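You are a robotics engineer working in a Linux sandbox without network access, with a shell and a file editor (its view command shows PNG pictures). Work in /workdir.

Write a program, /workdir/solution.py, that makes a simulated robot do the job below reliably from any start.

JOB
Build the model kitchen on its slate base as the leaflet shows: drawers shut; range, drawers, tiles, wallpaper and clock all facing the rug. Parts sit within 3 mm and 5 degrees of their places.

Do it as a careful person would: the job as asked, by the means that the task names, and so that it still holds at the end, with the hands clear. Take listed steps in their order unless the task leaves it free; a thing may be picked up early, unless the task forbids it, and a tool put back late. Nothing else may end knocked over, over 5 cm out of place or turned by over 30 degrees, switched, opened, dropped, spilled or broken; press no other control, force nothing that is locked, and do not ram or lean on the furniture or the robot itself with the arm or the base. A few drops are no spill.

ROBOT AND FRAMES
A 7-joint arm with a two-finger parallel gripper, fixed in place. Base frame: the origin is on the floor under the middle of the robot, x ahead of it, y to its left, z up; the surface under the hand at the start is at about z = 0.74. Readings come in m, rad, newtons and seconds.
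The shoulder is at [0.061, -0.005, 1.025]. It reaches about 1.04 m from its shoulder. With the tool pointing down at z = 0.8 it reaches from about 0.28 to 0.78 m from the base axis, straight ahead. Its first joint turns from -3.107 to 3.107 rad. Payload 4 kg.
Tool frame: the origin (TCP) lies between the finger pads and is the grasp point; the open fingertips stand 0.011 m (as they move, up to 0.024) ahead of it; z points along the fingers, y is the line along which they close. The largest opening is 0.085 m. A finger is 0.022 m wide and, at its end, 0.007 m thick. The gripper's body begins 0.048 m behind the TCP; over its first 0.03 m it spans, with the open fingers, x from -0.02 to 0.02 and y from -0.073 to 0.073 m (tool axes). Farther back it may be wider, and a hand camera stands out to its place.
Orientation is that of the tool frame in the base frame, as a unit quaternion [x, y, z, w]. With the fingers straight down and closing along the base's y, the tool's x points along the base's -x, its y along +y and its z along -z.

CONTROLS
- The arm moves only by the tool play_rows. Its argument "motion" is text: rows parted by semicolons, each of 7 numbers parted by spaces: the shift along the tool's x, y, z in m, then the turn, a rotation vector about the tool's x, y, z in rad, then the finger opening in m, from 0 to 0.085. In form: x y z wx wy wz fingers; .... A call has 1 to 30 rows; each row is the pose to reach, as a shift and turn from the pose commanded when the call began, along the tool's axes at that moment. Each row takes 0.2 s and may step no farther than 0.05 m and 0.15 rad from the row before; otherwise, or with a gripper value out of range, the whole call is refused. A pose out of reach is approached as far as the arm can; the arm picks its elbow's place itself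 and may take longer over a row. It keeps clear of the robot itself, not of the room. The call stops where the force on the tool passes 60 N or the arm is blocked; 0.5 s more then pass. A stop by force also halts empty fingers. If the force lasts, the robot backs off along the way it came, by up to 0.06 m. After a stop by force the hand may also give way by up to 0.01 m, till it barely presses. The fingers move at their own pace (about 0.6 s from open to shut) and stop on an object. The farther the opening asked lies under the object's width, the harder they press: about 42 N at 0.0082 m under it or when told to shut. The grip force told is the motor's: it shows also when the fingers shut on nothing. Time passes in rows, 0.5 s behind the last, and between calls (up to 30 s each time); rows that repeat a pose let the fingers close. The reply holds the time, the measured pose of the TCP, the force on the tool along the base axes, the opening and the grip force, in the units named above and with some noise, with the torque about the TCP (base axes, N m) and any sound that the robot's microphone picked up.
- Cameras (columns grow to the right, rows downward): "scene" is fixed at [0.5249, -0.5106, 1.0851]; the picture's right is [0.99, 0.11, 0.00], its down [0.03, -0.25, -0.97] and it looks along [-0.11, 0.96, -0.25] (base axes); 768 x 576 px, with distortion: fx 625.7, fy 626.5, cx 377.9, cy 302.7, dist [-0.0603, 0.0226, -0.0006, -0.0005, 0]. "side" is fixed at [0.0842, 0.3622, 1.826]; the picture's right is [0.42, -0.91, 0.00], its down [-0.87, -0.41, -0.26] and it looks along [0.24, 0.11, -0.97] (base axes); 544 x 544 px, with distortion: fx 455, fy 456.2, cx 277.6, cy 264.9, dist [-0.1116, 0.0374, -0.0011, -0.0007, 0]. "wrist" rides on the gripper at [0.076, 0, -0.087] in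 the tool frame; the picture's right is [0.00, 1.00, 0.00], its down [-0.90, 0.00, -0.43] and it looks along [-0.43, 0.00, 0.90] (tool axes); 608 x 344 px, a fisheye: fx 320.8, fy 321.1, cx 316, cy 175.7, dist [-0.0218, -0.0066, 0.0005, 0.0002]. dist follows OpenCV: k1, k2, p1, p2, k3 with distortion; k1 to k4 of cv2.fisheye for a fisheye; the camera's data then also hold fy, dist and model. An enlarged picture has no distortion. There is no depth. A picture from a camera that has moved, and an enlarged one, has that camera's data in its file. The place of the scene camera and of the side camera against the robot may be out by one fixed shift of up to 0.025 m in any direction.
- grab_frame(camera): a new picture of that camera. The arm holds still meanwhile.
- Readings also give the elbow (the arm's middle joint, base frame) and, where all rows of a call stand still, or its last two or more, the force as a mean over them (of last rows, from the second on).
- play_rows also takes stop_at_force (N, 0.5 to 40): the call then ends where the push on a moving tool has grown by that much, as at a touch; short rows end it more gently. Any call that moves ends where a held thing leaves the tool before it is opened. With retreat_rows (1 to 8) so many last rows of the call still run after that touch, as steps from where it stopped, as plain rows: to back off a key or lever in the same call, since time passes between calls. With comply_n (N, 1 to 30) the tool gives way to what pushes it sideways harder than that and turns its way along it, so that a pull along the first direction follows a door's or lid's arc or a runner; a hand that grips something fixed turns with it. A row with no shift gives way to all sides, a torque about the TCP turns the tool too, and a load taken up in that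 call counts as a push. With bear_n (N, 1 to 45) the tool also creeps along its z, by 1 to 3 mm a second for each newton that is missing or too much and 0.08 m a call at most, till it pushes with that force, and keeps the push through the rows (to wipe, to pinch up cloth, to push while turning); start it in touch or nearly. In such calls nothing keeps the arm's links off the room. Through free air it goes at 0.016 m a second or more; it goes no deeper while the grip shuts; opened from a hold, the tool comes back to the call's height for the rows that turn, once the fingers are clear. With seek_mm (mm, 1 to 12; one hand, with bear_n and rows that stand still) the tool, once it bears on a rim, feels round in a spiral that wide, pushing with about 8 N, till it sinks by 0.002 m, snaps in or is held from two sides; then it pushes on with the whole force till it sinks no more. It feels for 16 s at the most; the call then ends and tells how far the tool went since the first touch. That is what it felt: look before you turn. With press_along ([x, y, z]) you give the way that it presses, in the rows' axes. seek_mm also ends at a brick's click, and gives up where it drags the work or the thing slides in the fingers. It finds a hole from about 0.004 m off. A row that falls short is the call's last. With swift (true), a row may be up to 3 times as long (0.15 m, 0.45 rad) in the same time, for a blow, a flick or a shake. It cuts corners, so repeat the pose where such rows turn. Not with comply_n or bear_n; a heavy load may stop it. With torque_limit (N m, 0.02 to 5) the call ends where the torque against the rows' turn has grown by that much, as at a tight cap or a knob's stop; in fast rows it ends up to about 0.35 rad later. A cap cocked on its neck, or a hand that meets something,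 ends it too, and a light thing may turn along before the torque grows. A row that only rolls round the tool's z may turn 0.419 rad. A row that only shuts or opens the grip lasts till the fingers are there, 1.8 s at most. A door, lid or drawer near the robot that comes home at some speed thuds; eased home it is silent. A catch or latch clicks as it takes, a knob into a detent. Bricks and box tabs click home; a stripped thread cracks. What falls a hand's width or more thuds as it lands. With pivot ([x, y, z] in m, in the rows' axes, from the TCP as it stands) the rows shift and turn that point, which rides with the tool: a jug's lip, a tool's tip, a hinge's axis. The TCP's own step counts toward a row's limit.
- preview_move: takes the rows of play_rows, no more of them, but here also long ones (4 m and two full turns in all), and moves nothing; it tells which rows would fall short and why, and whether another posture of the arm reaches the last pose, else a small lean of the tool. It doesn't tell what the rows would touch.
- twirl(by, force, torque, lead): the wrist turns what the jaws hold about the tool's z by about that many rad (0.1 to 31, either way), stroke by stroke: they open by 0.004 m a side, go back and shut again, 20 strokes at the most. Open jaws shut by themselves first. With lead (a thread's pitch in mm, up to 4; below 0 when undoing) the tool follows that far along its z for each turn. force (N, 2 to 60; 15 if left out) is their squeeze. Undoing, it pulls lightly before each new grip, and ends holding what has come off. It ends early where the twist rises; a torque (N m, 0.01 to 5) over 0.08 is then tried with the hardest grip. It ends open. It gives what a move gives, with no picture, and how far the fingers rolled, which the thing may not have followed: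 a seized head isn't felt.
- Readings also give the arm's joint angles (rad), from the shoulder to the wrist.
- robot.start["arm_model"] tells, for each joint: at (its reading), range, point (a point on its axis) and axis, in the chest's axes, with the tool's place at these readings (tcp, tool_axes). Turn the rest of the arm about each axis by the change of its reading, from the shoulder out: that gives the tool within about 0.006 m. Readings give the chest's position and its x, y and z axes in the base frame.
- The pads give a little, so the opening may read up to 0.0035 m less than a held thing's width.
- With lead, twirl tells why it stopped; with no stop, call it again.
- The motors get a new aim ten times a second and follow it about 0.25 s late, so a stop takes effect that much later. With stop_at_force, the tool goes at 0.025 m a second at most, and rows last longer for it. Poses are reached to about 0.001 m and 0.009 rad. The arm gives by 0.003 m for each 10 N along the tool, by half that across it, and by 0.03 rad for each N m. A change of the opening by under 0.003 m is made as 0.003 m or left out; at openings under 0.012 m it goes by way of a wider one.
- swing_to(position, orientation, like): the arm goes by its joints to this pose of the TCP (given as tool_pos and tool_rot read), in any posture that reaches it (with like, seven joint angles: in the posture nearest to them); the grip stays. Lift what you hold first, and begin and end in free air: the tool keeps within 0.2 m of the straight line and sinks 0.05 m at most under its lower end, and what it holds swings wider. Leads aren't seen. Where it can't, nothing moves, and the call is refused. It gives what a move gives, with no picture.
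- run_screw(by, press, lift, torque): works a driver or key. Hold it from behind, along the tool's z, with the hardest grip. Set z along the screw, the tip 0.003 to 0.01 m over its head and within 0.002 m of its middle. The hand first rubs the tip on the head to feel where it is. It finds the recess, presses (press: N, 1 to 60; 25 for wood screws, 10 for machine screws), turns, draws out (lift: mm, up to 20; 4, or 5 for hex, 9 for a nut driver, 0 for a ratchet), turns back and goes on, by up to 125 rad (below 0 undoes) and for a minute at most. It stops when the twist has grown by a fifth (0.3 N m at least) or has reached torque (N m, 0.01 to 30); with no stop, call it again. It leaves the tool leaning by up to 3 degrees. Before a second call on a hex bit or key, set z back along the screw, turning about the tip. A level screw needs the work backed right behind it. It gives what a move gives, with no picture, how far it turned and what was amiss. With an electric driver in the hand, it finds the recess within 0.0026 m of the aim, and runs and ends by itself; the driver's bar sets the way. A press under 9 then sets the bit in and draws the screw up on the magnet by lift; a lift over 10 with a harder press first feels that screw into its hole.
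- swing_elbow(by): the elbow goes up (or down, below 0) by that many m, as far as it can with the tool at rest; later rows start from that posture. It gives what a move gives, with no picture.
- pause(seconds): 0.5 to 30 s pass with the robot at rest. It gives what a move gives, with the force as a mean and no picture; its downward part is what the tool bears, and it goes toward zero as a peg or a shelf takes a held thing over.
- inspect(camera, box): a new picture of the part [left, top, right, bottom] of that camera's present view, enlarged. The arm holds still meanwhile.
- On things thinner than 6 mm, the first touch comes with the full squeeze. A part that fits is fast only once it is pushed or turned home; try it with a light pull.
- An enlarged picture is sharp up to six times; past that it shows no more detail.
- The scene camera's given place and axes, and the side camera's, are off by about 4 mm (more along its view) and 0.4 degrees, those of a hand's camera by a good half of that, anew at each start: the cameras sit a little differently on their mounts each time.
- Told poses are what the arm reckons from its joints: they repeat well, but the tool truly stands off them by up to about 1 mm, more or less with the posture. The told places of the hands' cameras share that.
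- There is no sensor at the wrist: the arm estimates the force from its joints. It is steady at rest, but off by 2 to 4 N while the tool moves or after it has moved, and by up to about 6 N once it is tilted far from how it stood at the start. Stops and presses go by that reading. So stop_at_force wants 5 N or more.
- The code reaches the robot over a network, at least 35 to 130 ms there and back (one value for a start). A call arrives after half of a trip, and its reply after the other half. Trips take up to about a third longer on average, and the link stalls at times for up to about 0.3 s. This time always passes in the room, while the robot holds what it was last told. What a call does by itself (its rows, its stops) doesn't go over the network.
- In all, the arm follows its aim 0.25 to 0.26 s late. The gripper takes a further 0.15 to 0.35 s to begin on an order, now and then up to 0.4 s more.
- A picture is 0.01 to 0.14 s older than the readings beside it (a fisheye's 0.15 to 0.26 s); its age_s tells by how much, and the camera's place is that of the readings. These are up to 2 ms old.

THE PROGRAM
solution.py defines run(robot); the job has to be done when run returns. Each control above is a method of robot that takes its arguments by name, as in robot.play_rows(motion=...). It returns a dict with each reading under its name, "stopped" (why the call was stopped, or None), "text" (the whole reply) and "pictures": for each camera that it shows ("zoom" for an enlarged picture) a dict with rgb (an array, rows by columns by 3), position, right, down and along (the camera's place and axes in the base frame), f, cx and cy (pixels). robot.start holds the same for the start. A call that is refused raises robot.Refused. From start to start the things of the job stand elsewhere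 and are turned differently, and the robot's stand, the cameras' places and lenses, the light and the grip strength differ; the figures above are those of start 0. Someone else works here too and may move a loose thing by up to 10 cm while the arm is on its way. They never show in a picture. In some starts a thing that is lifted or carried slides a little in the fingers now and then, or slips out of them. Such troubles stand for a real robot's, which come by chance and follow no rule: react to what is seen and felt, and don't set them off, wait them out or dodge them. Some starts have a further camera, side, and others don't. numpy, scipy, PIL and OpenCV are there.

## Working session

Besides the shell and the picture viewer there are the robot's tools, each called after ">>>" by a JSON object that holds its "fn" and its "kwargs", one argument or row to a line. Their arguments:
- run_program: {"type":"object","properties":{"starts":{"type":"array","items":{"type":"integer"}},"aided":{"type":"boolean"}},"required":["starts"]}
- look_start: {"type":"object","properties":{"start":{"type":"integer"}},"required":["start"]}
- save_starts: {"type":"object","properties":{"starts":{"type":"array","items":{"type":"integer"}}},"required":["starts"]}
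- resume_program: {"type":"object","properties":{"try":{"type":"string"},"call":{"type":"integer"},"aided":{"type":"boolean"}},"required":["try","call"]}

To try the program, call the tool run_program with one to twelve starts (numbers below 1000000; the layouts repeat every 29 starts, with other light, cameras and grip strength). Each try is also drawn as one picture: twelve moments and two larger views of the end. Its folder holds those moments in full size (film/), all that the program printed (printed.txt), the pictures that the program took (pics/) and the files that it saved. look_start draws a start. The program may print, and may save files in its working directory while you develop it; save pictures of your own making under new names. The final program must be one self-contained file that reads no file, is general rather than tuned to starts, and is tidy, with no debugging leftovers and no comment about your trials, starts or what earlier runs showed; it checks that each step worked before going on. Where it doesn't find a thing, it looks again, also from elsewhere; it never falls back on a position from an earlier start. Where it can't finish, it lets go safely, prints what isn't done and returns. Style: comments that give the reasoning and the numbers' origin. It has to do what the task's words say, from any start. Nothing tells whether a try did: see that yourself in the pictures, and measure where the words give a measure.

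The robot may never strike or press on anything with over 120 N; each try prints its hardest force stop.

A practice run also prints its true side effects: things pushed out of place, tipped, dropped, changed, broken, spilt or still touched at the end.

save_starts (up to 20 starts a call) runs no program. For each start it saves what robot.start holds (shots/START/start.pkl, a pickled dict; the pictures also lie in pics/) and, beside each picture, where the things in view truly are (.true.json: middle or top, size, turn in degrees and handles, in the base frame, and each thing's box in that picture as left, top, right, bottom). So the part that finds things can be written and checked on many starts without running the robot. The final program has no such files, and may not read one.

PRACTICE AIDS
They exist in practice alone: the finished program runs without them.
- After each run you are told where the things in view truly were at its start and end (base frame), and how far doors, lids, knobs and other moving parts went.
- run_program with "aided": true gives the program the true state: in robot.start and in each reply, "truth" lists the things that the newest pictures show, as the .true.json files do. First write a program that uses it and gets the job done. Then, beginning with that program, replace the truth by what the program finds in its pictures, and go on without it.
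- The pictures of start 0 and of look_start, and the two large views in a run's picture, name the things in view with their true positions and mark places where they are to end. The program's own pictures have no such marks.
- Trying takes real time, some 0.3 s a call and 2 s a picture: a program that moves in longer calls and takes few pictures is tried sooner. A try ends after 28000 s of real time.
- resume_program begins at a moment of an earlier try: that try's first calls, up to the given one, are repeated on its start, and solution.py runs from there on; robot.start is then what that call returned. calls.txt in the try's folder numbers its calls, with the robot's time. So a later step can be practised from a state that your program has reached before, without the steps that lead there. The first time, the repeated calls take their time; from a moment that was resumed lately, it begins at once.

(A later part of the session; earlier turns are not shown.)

```bash
cd /workdir; cat src/f_find.py src/g_scout.py
```

```text
# ---------------------------------------------------------------- telling things in pictures

def best_views(shape, T, views, others, count):
    X = apply(T, shape.p[::1 + len(shape.p) // 40])
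    worth = np.array([view.shows(X, others).mean() ** 2 * view.f / np.linalg.norm(view.eye - X.mean(0)) for view in views])
    return [views[k] for k in np.argsort(-worth)[:count] if worth[k] > 0.1 * worth.max()]


def level_slack(T, shift, yaw):
    """Slack (see refine) of a thing that stays on a level surface, on whichever side it rests."""
    up = np.abs(T[2, :3])
    return np.r_[shift * np.sqrt(np.maximum(1 - up ** 2, 0)), yaw * up]


def footprint(X):
    return cv2.convexHull((X[:, :2] / MM).astype(np.float32))


def misplaced(shape, T, others, leeway=0.0):
    """Whether it would hang in the air, or run into another thing by more than that share of its outline."""
    corners = apply(T, shape.corners)
    outline, bottom = footprint(corners), corners[:, 2].min()
    carried = on_table = bottom < TABLE + 0.012
    for other, U in others:
        theirs = apply(U, other.corners)
        low = theirs[theirs[:, 2] < bottom + 0.04]
        area = cv2.intersectConvexConvex(outline, footprint(low))[0] if len(low) else 0
        rise = theirs[:, 2].max() - bottom  # pegs stand up to 7 mm out of a top
        if area > 60 + leeway * cv2.contourArea(outline) and (on_table or rise > 8 * MM):
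            return True
        carried |= area > 0 and abs(rise) < 8 * MM
    return not carried


def off_hue(kind, tones, table_tones):
    """How far tones are from the nearest of this kind's hues, which count from the table's. Full sun washes hues out."""
    seen, glare, offs = (tones - table_tones)[..., 1:], np.clip((tones[..., 0] - 4.9) / 0.4, 0, 1), []
    for hue in kind.colours[:, 1:]:
        depth = np.clip(seen @ hue / (hue @ hue + 1e-6), 0.75 - 0.55 * glare, 1.3)
        offs.append(np.linalg.norm(seen - depth[..., None] * hue, axis=-1))
    return np.maximum(np.min(offs, 0) - 0.07 - 0.1 * glare, 0)


def off_colour(kind, T, views, table_tones, others):
    """How much the colour within the outline speaks against this kind; brightness counts against the table round it."""
    shape, random, offs = kind.shape, np.random.default_rng(0), []
    inside = apply(T, shape.middle + 0.75 * np.sqrt(random.random((60, 1))) * (random.choice(shape.p, 60) - shape.middle))
    outside = lathe([(shape.radius + 0.012, TABLE)], *apply(T, shape.middle)[:2])
    for view in views:
        spots = inside[view.shows(inside, others)], outside[view.shows(outside, [*others, (shape, T)])]
        if len(spots[0]):
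            tones, table = (view.tones(view.project(X))[:, 0] if len(X) else table_tones[None] for X in spots)
            darker = np.abs(np.median(tones[:, 0]) - np.median(table[:, 0]) - kind.colours[:, 0]).min()
            offs.append(0.6 * np.median(off_hue(kind, tones, table_tones)) + 0.08 * np.clip(darker - 0.35, 0, 1))
    return np.median(offs) if offs else 0.1


def sightings(kind, chart, table_tones, others, count, rest=None, facing=None):
    """Likely poses of that kind of thing on the chart, each with a grade from 0 to about 0.9."""
    shape, leeway, rest = kind.shape, 0.0 if rest is None else 0.4, kind.upright if rest is None else rest
    spins = kind.turns != ROUND or abs(rest[2, 2]) < 0.9
    width, depth, _ = np.ptp(apply(rest, shape.corners), axis=0)
    # From above a thing is easily taken the wrong way round, a nearly square one also sideways.
    ways = np.arange(0, 2 * np.pi, np.pi / 2 if abs(width - depth) < 0.15 * width else np.pi) if spins and kind.turns != 2 else [0]
    blur = min(width, depth, 0.04) / 4 / chart.cell
    handicap = 0.6 * off_hue(kind, cv2.GaussianBlur(np.where(chart.seen[..., None], chart.tones, table_tones), (0, 0), blur), table_tones)
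    found = []
    for score, place in chart.candidates(shape, rest, 2 * np.pi / max(kind.turns, 1) * spins, handicap):
        poses = [place @ spin(EZ * way) @ rest for way in ways]
        poses = [T for T in poses if chart.covers(apply(T, shape.corners), 0.03) and not misplaced(shape, T, others, leeway)]
        poses = [T for T in poses if facing is None or unit(facing - T[:3, 3]) @ T[:3, 1] < -0.2]
        views = best_views(shape, poses[0], chart.views, others, 3 if shape.radius < 0.1 else 6) if poses else []
        if not views:
            continue
        if shape.radius > 0.15:  # its long edges say little about where it stands along them
            shifts = [np.outer(spaced(0.09, 0.003), T[:3, 0]) for T in poses]
            poses = [moved(T, s[search(shape, [T], s, views, 0.003, others).argmax()]) for T, s in zip(poses, shifts)]
        T, share, _ = max((refine(shape, T, views, (4, 3, 2, 1.5, 1.2), level_slack(T, 5 * MM, 0.15 * spins), others) for T in poses),
                          key=lambda fit: fit.evidence)
        found.append(((score + share) / 2 - off_colour(kind, T, views, table_tones, others), T))
        if len(found) == count:
            break
    return sorted(found, key=lambda sighting: -sighting[0])


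def attitudes(kind, seeds):
    """Poses round these ones, tilted in steps of 6 mm at the rim, and for a small thing all its other attitudes too."""
    shape, X = kind.shape, apply(seeds[0], kind.shape.middle)
    steps = np.arange(-3, 4) * min(6 * MM / shape.radius, 10 * DEG)
    poses = [about(apply(T, shape.middle), seeds[0][:3, :3] @ w) @ T for T in seeds for w in across(seeds[0], steps)]
    if shape.radius < 0.06:
        z = np.linspace(-0.99, 0.99, 80)
        ups = np.c_[np.sqrt(1 - z * z)[:, None] * np.c_[np.cos(2.4 * np.arange(80)), np.sin(2.4 * np.arange(80))], z]  # a golden spiral
        if kind.turns == ROUND:
            ups = [turn(EX * a * DEG) @ EZ for a in range(5, 180, 10)]
        tilts = [turn(unit(np.cross(up, EZ)) * np.arccos(up[2])) for up in ups]
        poses += [pose(X, turn(EZ * yaw * DEG) @ R) @ pose(-shape.middle) for R in tilts for yaw in range(0, 360, 15)]
    return poses


def across(T, steps):
    """A grid of turns about the two of a pose's axes that are nearest to level."""
    a, b = np.eye(3)[np.argsort(np.abs(T[2, :3]))[:2]]
    return [s * a + t * b for s in steps for t in steps]


def lies(shape, T, others):
    """Whether it touches the table or another thing there, and runs into neither. Pegs may reach into it."""
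    height = apply(T, shape.corners)[:, 2].min() - TABLE
    touched = [(other, U) for other, U in others if gap(shape, T, other, U, 3 * MM) < 3 * MM]
    deepest = min([height] + [other.distance(apply(inv(U) @ T, shape.p)).min() for other, U in touched])
    return deepest > -2.5 * MM and (height < 3 * MM or bool(touched))


def settle(kind, seeds, views, table_tones, others):
    """The grade and the pose of a thing that lies somewhere near the seeds: any way up, or leaning on something."""
    shape, poses = kind.shape, attitudes(kind, seeds)
    step = max(0.1 * min(shape.radius, 0.04), 2.5 * MM)
    shifts = np.array(list(itertools.product(*[np.arange(-2, 3) * step] * 2, np.arange(-2, 4) * step)))
    scores = search(shape, poses, shifts, views, step)
    starts = [moved(poses[k], shifts[scores[k].argmax()]) for k in np.argsort(-scores.max(1))[:30]]
    slack = (4 * MM,) * 3 + (0.15, 0.15, 0.15 * (kind.turns != ROUND))
    fits = [refine(shape, T, views, (4, 3, 2, 1.2, 0.8, 0.6), slack, others, blur=BLUR) for T in seeds + starts]
    fits = [fit for fit in fits if lies(shape, fit.T, others)]
    graded = [(fit.evidence - fit.length * off, fit.share - off, fit.T) for fit in fits for off in [off_colour(kind, fit.T, views, table_tones, others)]]
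    _, grade, T = max(graded, key=lambda entry: entry[0], default=(0, 0, seeds[0]))
    return grade, levelled(kind, T)


def levelled(kind, T):
    """The pose without what is mere noise in its tilt; a round thing is spun so that its x is level."""
    middle = apply(T, kind.shape.middle)
    if kind.turns == ROUND and abs(T[2, 2]) < 0.999:
        T = T @ spin(EZ * np.arctan2(T[2, 0], -T[2, 1]))
    up = T[:3, :3] @ max((rest[2, :3] for rest in kind.rests), key=lambda up: up @ T[2, :3])
    if up[2] > np.cos(1.2 * MM / min(kind.shape.radius, 0.04)):
        T = about(middle, unit(np.cross(up, EZ)) * np.arccos(min(up[2], 1))) @ T
        height = apply(T, kind.shape.corners)[:, 2].min() - TABLE
        T = moved(T, EZ * sum(level - height for level in (0, BASE_HEIGHT) if abs(level - height) < 2.5 * MM))
    return T


# ---------------------------------------------------------------- moving about and taking stock

TALLEST = 1.015  # the leaflet's top is at 1.004
OVER_PARTS = TABLE + 0.09  # no loose part is higher than 77 mm
CARRY = TABLE + 0.008  # what slips out of the fingers should not fall far
SURE, LIKELY, POSSIBLE = 0.66, 0.5, 0.33  # grades: parts get 0.55 to 0.9, bare table and shadows under 0.45
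FALLEN = 0.56, 0.54, 0.46  # the least grades of a fit in all six ways, as the search widens; chance gets up to 0.53
TOPS = BASE, RACK, CARCASS, WORKTOP, RANGE, MANTEL


def around(X, half, count=3):
    """A level square of points."""
    steps = np.linspace(-half, half, count)
    return X + np.array([(x, y, 0) for x in steps for y in steps])


class Scout:
    """Moves the hand through the free room, and finds out with its camera what stands where."""

    def __init__(self, robot):
        self.robot, self.arm, self.world = robot, Arm(robot), World()
        self.floor = TALLEST  # the hand stays above this between tasks
        self.held, self.hold = None, None  # the thing in the fingers and its pose in the tool frame
        self.width = 0.0  # of the held thing between the pads
        self.base, self.table_tones = None, None

    def holding(self):
        """Empty fingers go on to the opening that was asked for."""
        return bool(self.held) and self.arm.opening > (self.arm.grip + self.width) / 2

    def load(self):
        openings = [self.arm.opening] if self.held or abs(self.arm.opening - self.arm.grip) < 3 * MM else [self.arm.opening, self.arm.grip]
        return [(hand(opening), np.eye(4)) for opening in openings] + ([(self.held.shape, self.hold)] if self.held else [])

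    def load_at(self, T):
        return [(shape, T @ G) for shape, G in self.load()]

    def move(self, poses, **options):
        if not self.arm.follow(poses, **options):
            log("STOP", self.arm.reply["joint angles"], joints(poses[-1]), polar(poses[-1]), apart(poses[-1], self.arm.tool))  # DEV
            raise Trouble(f"the arm stopped ({self.arm.stop})")

    def go(self, goal):
        """Takes the hand to that pose through free room; what it holds stays low where it can."""
        _, q2, q3, q4, q5, q6, _ = self.arm.reply["joint angles"]
        if not self.held and (min(q2, q4, q6) < 0 or abs(q3) > 1 or abs(q5) > 1.7):
            log("UNFOLD", self.arm.reply["joint angles"])  # DEV
            self.unfold(polar(self.arm.aim)[0])
        # A part may slide on the way, and turn by 8 degrees.
        way = self.held and self.world.low_route(self.arm.aim, goal, self.load(), CARRY, LOW_MARGIN + 0.13 * min(self.held.shape.radius, 0.1))
        log("  low way", way and (len(way), round(max(T[2, 3] for T in way) - goal[2, 3], 3))) if self.held else None  # DEV
        way = way or sum(self.world.route(self.arm.aim, goal, self.load(), self.floor), [])
        for stretch in np.array_split(way, 1 + len(way) // 9):
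            self.move(stretch)
            # The arm lets its elbow drift sideways, which would cost reach.
            if abs(self.arm.reply["joint angles"][2]) > 0.35:
                before = self.arm.reply["joint angles"][2]  # DEV
                self.arm.note(self.robot.swing_elbow(by=0.2))
                log("  elbow", before, self.arm.reply["joint angles"]) if abs(before) > 0.7 or abs(self.arm.reply["joint angles"][2]) > 0.3 else None  # DEV

    def look(self, points, far, towards=EZ, half=1.0, but=()):
        self.go(self.world.viewpoint(points, far, towards, self.arm.aim, self.floor, but))
        return self.arm.picture(points.mean(0), half)

    def looks(self, wishes):
        """Takes those of the looks that the arm can get to."""
        views = []
        for wish in wishes:
            for _ in range(2):
                try:
                    views.append(self.look(*wish))
                    break
                except Trouble as trouble:
                    log("look skipped:", trouble)  # DEV
                    if not self.arm.stop:
                        break
                    self.unfold(polar(self.arm.aim)[0])
        return views

    def unfold(self, bearing):
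        """Lifts the hand and brings the arm into the posture that joints() plans with."""
        T = from_polar([min(bearing, MAST - 0.25), 0.48, 1.1, 0, -0.3, 0])
        self.arm.follow([moved(self.arm.aim, EZ * max(TALLEST + 0.04 - self.arm.aim[2, 3], 0))])
        for _ in range(4):
            try:
                self.arm.note(self.robot.swing_to(position=T[:3, 3].tolist(), like=joints(T).tolist(),
                                                  orientation=Rotation.from_matrix(T[:3, :3]).as_quat().tolist()))
                self.arm.aim, self.arm.stop = T, None
                return
            except self.robot.Refused:  # it is too near the robot's body to swing, so it goes part of the way by rows
                log("  swing refused")  # DEV
                self.arm.follow([between(self.arm.aim, T, 0.4)])
        raise Trouble("the arm cannot unfold")

    def find_base(self):
        """Looks for the base where the fixed camera is aimed, then ever farther to both sides."""
        scene = self.robot.start["pictures"]["scene"]
        bearing = polar(pose(scene["position"] + scene["along"] * (TABLE - scene["position"][2]) / scene["along"][2]))[0]
        self.world.add(STAND, pose(scene["position"]))
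        self.unfold(bearing)
        for offset in (0, 1.1, -1.1):
            middle = np.clip(bearing + offset, -2.4, 2.4)
            spots = [from_polar([middle + aside, 0.53, TABLE, 0, 0, 0]) for aside in (-0.45, 0, 0.45)]
            views = self.looks((around(T[:3, 3], 0.1), 0.4, EZ + 0.3 * T[:3, 0]) for T in spots)
            chart = Chart(views, flat(*SHOULDER[:2], TABLE, middle) @ flat(0.15, -0.6, 0), (0.7, 1.2), cell=2.5 * MM)
            for _, place in chart.candidates(BASE.shape, BASE.upright, 2 * np.pi, 0)[:2]:
                # The camera's mount is not known yet, so one view is fitted on its own, in all six ways.
                poses = [place @ spin(EZ * way) @ BASE.upright for way in (0, np.pi)]
                view = best_views(BASE.shape, poses[0], views, (), 1)
                T, share, _ = max((refine(BASE.shape, T, view, (6, 5, 4, 3, 2, 1.5, 1.5), (0.01,) * 3 + (0.02, 0.02, 0.05)) for T in poses),
                                  key=lambda fit: fit.share)
                if share > 0.5:
                    return flat(*T[:2, 3], TABLE + BASE_HEIGHT, yaw_of(T)), views
        raise Trouble("the base was not found")

    def calibrate(self, B, views, gazes):
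        """Adds views of the base from all sides, and works out from them where the camera truly sits on the hand."""
        for far, lean, side, roll in gazes:
            R = from_polar([polar(B)[0], 0, 0, side, -lean, roll])[:3, :3]
            T = pose(B[:3, 3] - R @ (CAMERA[:3, 3] + far * SIGHT), R)
            T = moved(T, EZ * max(self.floor + 0.015 - T[2, 3], 0))
            if joints(T) is not None and self.world.clearance([(hand(WIDE_OPEN), T)], 0.02) > CRUISE_MARGIN:
                self.go(T)
                views.append(self.arm.picture(B[:3, 3], 0.16))
        self.arm.mount[:], B, agreed = calibrate(BASE.shape, B, views)
        log("calibrated", agreed, self.arm.mount[:3, 3] / MM, turn_of(self.arm.mount) / DEG, B[:3, 3] / MM, yaw_of(B) / DEG)  # DEV
        if agreed < 4:
            raise Trouble("the views of the base do not agree")
        return B

    def fence(self, name, inward, offset):
        self.world.fences[name] = self.base.T[:3, :3] @ inward, apply(self.base.T, -np.multiply(inward, offset))

    def take_stock(self):
        """Finds the tall things from high up, looks behind them, and then finds the loose parts."""
        B, views = self.find_base()
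        self.base = self.world.add(BASE, self.calibrate(B, views, [(0.35, 0, 0, roll) for roll in (1.3, 2.6, -1.3, -2.6)]))
        B = pose((*self.base.T[:2, 3], TABLE), self.base.T[:3, :3])
        # The kit lies within half a metre of the base; the room beyond that is never looked at.
        self.fence("left", EX, 0.59)
        self.fence("right", -EX, 0.59)
        self.fence("back", -EY, 0.3)
        area = B @ flat(-0.6, -0.21, 0), (1.14, 0.62)
        row = (-0.45, -0.27, -0.09, 0.09, 0.27, 0.43)
        spots = [(x, -0.04, 0) for x in row] + [(x, 0.2, 0) for x in row[::-1]] + [(x, 0.22, 0.1) for x in (-0.3, -0.05, 0.25)]
        views += self.looks((around(apply(B, spot), 0.08), 0.36, EZ - 8 * spot[2] * B[:3, 1]) for spot in spots)
        chart = Chart(views, *area, self.world.bodies(), 2 * MM)
        self.table_tones = np.median(chart.tones[chart.seen], 0)
        for kind in (FULL_RACK, LEAFLET):
            found = sightings(kind, chart, self.table_tones, self.world.bodies(), 6, facing=SHOULDER)
            log(kind.name, [(round(g, 2), apply(inv(B), T[:3, 3])[:2] / MM) for g, T in found])  # DEV
            if not found or found[0][0] < POSSIBLE:
                raise Trouble(f"the {kind.name} was not found")
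            if kind is FULL_RACK:
                for part, T in {RACK: np.eye(4), **IN_RACK}.items():
                    self.world.add(part, found[0][1] @ T)
            else:  # its foot stands on the table, so the room's wall is no nearer than that
                self.fence("back", -EY, apply(inv(B) @ self.world.add(kind, found[0][1]).T, kind.shape.corners)[:, 1].max())
        self.floor = OVER_PARTS
        # Only views from another distance tell a shift of the camera from a tilt.
        self.base.T = self.calibrate(self.base.T, views, [(0.19, 0, 0, roll) for roll in (0, 1.4, 2.8, -1.4, -2.8)])
        views += self.look_behind(views, apply(B, [(x, y, 0.01) for x in np.arange(-0.48, 0.43, 0.02) for y in np.arange(-0.16, 0.39, 0.02)]))
        self.arm.tag = "examine"  # DEV
        self.find(STOCK, Chart(views, *area, self.world.bodies()))
        for _ in range(2):
            if all(self.missing(kind) <= 0 for kind in STOCK if kind not in (NUT, HINGE)):
                break
            self.find(STOCK, self.chart(self.comb(*self.whole_table()), *self.whole_table()))
        # What things stand on is table, and a table is convex.
        feet = np.vstack([apply(T, shape.corners) for shape, T in self.world.bodies(*self.world.all(STAND))])
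        self.world.table = ConvexHull(feet[feet[:, 2] < TABLE + 0.01, :2]).equations

    def look_behind(self, views, points):
        """Further views of those points that fewer than two views show."""
        bodies, more = self.world.bodies(), []
        points = np.array([X for X in points if not misplaced(VASE.shape, pose(X), bodies)])
        shown = sum(view.shows(points, bodies, 20) & (np.linalg.norm(points - view.eye, axis=1) < 0.55) for view in views)
        for _ in range(6):
            missed = points[shown < 2]
            near = np.linalg.norm(missed[:, None] - missed, axis=2) < 0.09
            if not len(missed) or near.sum(1).max() < 6:
                break
            patch = missed[near[near.sum(1).argmax()]]
            aside = unit(self.world.random.normal(size=3))
            for view in self.looks([(patch, 0.28, EZ + 0.3 * aside)]):
                more.append(view)
                shown = shown + view.shows(points, bodies, 20)
            shown = shown + 0.5 * (np.linalg.norm(points - patch.mean(0), axis=1) < 0.09)  # gives up on what stays hidden
        return more

    def comb(self, corner, size):
        """Fresh views of an area from close by, each from a side of its own."""
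        xs, ys = (np.linspace(0, s, 2 * int(np.ceil(s / 0.17)) + 1)[1::2] for s in size)
        spots = [apply(corner, (x, y, 0.01)) for k, y in enumerate(ys) for x in xs[::1 - 2 * (k % 2)]]
        spots = [X for X in spots if not misplaced(VASE.shape, pose(X), [thing.body for thing in self.world.all(LEAFLET)])] or spots
        spots *= 3 if len(spots) == 1 else 1
        sides = [turn(EZ * a) @ EX for a in self.world.random.uniform(0, 7) + 2.2 * np.arange(len(spots))]
        return self.looks((around(X, 0.07), 0.26, EZ + 0.3 * side) for X, side in zip(spots, sides))

    def chart(self, views, corner, size, level=TABLE):
        taller = [(shape, T) for shape, T in self.world.bodies() if level == TABLE or apply(T, shape.corners)[:, 2].max() > level + 8 * MM]
        return Chart(views, corner @ flat(-0.03, -0.03, level - TABLE), np.add(size, 0.06), taller, 1.2 * MM)

    def whole_table(self):
        return self.base.T @ flat(-0.52, -0.19, -BASE_HEIGHT), (0.96, 0.58)

    def missing(self, kind):
        return STOCK.get(kind, 1) - len(self.world.all(kind))

    def find(self, kinds, chart):
        """Adds what is missing of these kinds to the world, after a closer look where there is doubt."""
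        for kind in kinds:
            if self.missing(kind) <= 0:
                continue
            for grade, T in sightings(kind, chart, self.table_tones, self.world.bodies(), self.missing(kind) + 4):
                if self.missing(kind) <= 0 or grade < POSSIBLE or misplaced(kind.shape, T, self.world.bodies()):
                    continue
                first = grade  # DEV
                seen = kind
                if kind in (NUT, HINGE):
                    if grade < 0.45:
                        continue
                elif grade < SURE or kind is LID:
                    grade, seen, T = self.examine(kind, T)
                log(f"{kind.name} {first:.2f} -> {seen.name} {grade:.2f}", apply(inv(self.base.T), T[:3, 3])[:2] / MM)  # DEV
                if grade > LIKELY or seen in (NUT, HINGE) and grade > 0.4:
                    self.world.add(seen, T)

    def examine(self, kind, T):
        """Looks at a doubtful find from close by; returns the grade, kind and pose that suit it best."""
        X, radius, bodies = apply(T, kind.shape.middle), kind.shape.radius, self.world.bodies()
        aside = np.cross(EZ, unit(X - SHOULDER))
        views = self.looks((around(X, radius / 2), 0.2 + radius, EZ + side * aside, radius + 0.04) for side in (-0.3, 0.3))
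        chart = Chart(views, pose((*(X[:2] - radius - 0.025), TABLE)), (2 * radius + 0.05,) * 2, bodies, MM)
        rivals = [rival for rival in STOCK if self.missing(rival) > 0 and 0.6 < rival.shape.radius / radius < 1.6]
        found = [(grade, rival, U) for rival in rivals for grade, U in sightings(rival, chart, self.table_tones, bodies, 2)]
        return max(found, key=lambda find: find[0], default=(0, kind, T))

    def hunt(self, kind, views, corner, size, ruled_out, hints):
        """The grade and pose of a fallen thing in the views: on any of its sides, on the table or on top of something."""
        shape, bodies, middle, found = kind.shape, self.world.bodies(), apply(corner, (*np.divide(size, 2), 0)), [(LIKELY, T) for T in hints]
        tops = [apply(thing.T, thing.shape.solids[0])[:, 2].max() for thing in self.world.things
                if thing.kind in TOPS and np.linalg.norm(thing.centre - middle) < thing.shape.radius + np.linalg.norm(size) / 2]
        for level in [TABLE, *{round(top / LAYER): top for top in tops}.values()]:
            chart = self.chart(views, corner, size, level)
            found += [find for rest in kind.rests for find in sightings(kind, chart, self.table_tones, bodies, 2, rest)]
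        found, best = [(grade, apply(T, shape.middle), T) for grade, T in sorted(found, key=lambda find: -find[0])], (0, None)
        for _ in range(3):
            found = [find for find in found if all(np.linalg.norm(find[1] - X) > 0.015 for X in ruled_out)]
            if not found or found[0][0] < 0.8 * POSSIBLE or best[0] > SURE:
                break
            X, turned = found[0][1], self.world.random.uniform(0, 7)
            first = len(SAVED)  # DEV
            close = self.looks((around(X, shape.radius / 2), 0.15 + shape.radius, EZ + 0.45 * turn(EZ * (turned + 2.1 * k)) @ EX, shape.radius + 0.03)
                               for k in range(3))
            seeds = [T for _, Y, T in found if np.linalg.norm(Y - X) < shape.radius][:5]
            grade, T = settle(kind, seeds, close, self.table_tones, bodies)
            # A fit just where the thing was last thought to be is hardly chance.
            expected = any(np.linalg.norm(apply(T, shape.middle) - apply(U, shape.middle)) < 3 * MM and T[2, :3] @ U[2, :3] > 0.99 for U in hints)
            grade = max(grade, (grade + found[0][0]) / 2) + 0.12 * expected
            log(f"hunt#{first} {kind.name} {found[0][0]:.2f} -> {grade:.2f}", apply(inv(self.base.T) @ T, shape.middle) / MM, "up", T[2, :3])  # DEV
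            for entry in SAVED[first:]:  # DEV
                entry["fits"] = [(kind.name, T)]  # DEV
            best = max(best, (grade, T), key=lambda entry: entry[0])
            ruled_out.append(X)
        return best

    def find_again(self, thing, fallen):
        """Finds a part that has got away: round where it was last, farther off, then all over the table."""
        kind, X, ruled_out, best = thing.kind, thing.centre, [], (0, None)
        wanted = self.missing(kind) - 1
        halves = [0.06 + kind.shape.radius, 0.14 + kind.shape.radius][1 - fallen:]
        areas = [(pose((X[0] - half, X[1] - half, TABLE)), (2 * half, 2 * half)) for half in halves] + [self.whole_table()]
        for area, enough in zip(areas, FALLEN[-len(areas):]):
            views = self.comb(*area)
            if not fallen and kind in STOCK:
                self.find([kind], self.chart(views, *area))
                if self.missing(kind) <= wanted:
                    return
            best = max(best, self.hunt(kind, views, *area, ruled_out, [thing.T]), key=lambda entry: entry[0])
            if best[0] > enough:
                self.world.add(kind, best[1])
                return
        raise Trouble(f"the {kind.name} is nowhere to be seen")

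    def find_group(self, things):
        """Finds again things that have been moved as one, on the table; the first carries the others."""
        first, X = things[0], things[0].centre
        solids = [apply(inv(first.T) @ thing.T, solid) / MM for thing in things if thing.kind is not DRAWER for solid in thing.shape.solids]
        kind = Kind("group", Shape(solids, first.shape.paint, 6), (BASE if first.kind is BASE else FULL_RACK).colours)
        area, others = (pose((X[0] - 0.27, X[1] - 0.27, TABLE)), (0.54, 0.54)), self.world.bodies(*things)
        self.floor = TALLEST
        try:
            views = self.looks((around(X + shift, 0.08), 0.36, EZ, 1.0, things) for shift in around(np.zeros(3), 0.1, 2))
        finally:
            self.floor = OVER_PARTS
        found = sightings(kind, Chart(views, *area, others, 2 * MM), self.table_tones, others, 4, facing=SHOULDER)
        log("group", first.kind.name, [(round(g, 2), (T[:3, 3] - first.T[:3, 3]) / MM) for g, T in found])  # DEV
        if not found or found[0][0] < POSSIBLE:
            raise Trouble(f"the {first.kind.name} is nowhere to be seen")
        # A long thing fits nearly as well when shifted along itself, so nearness counts too.
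        D = max(found, key=lambda find: find[0] - min(2 * apart(find[1], first.T)[0], 0.1))[1] @ inv(first.T)
        for thing in things:
            thing.T = D @ thing.T
```

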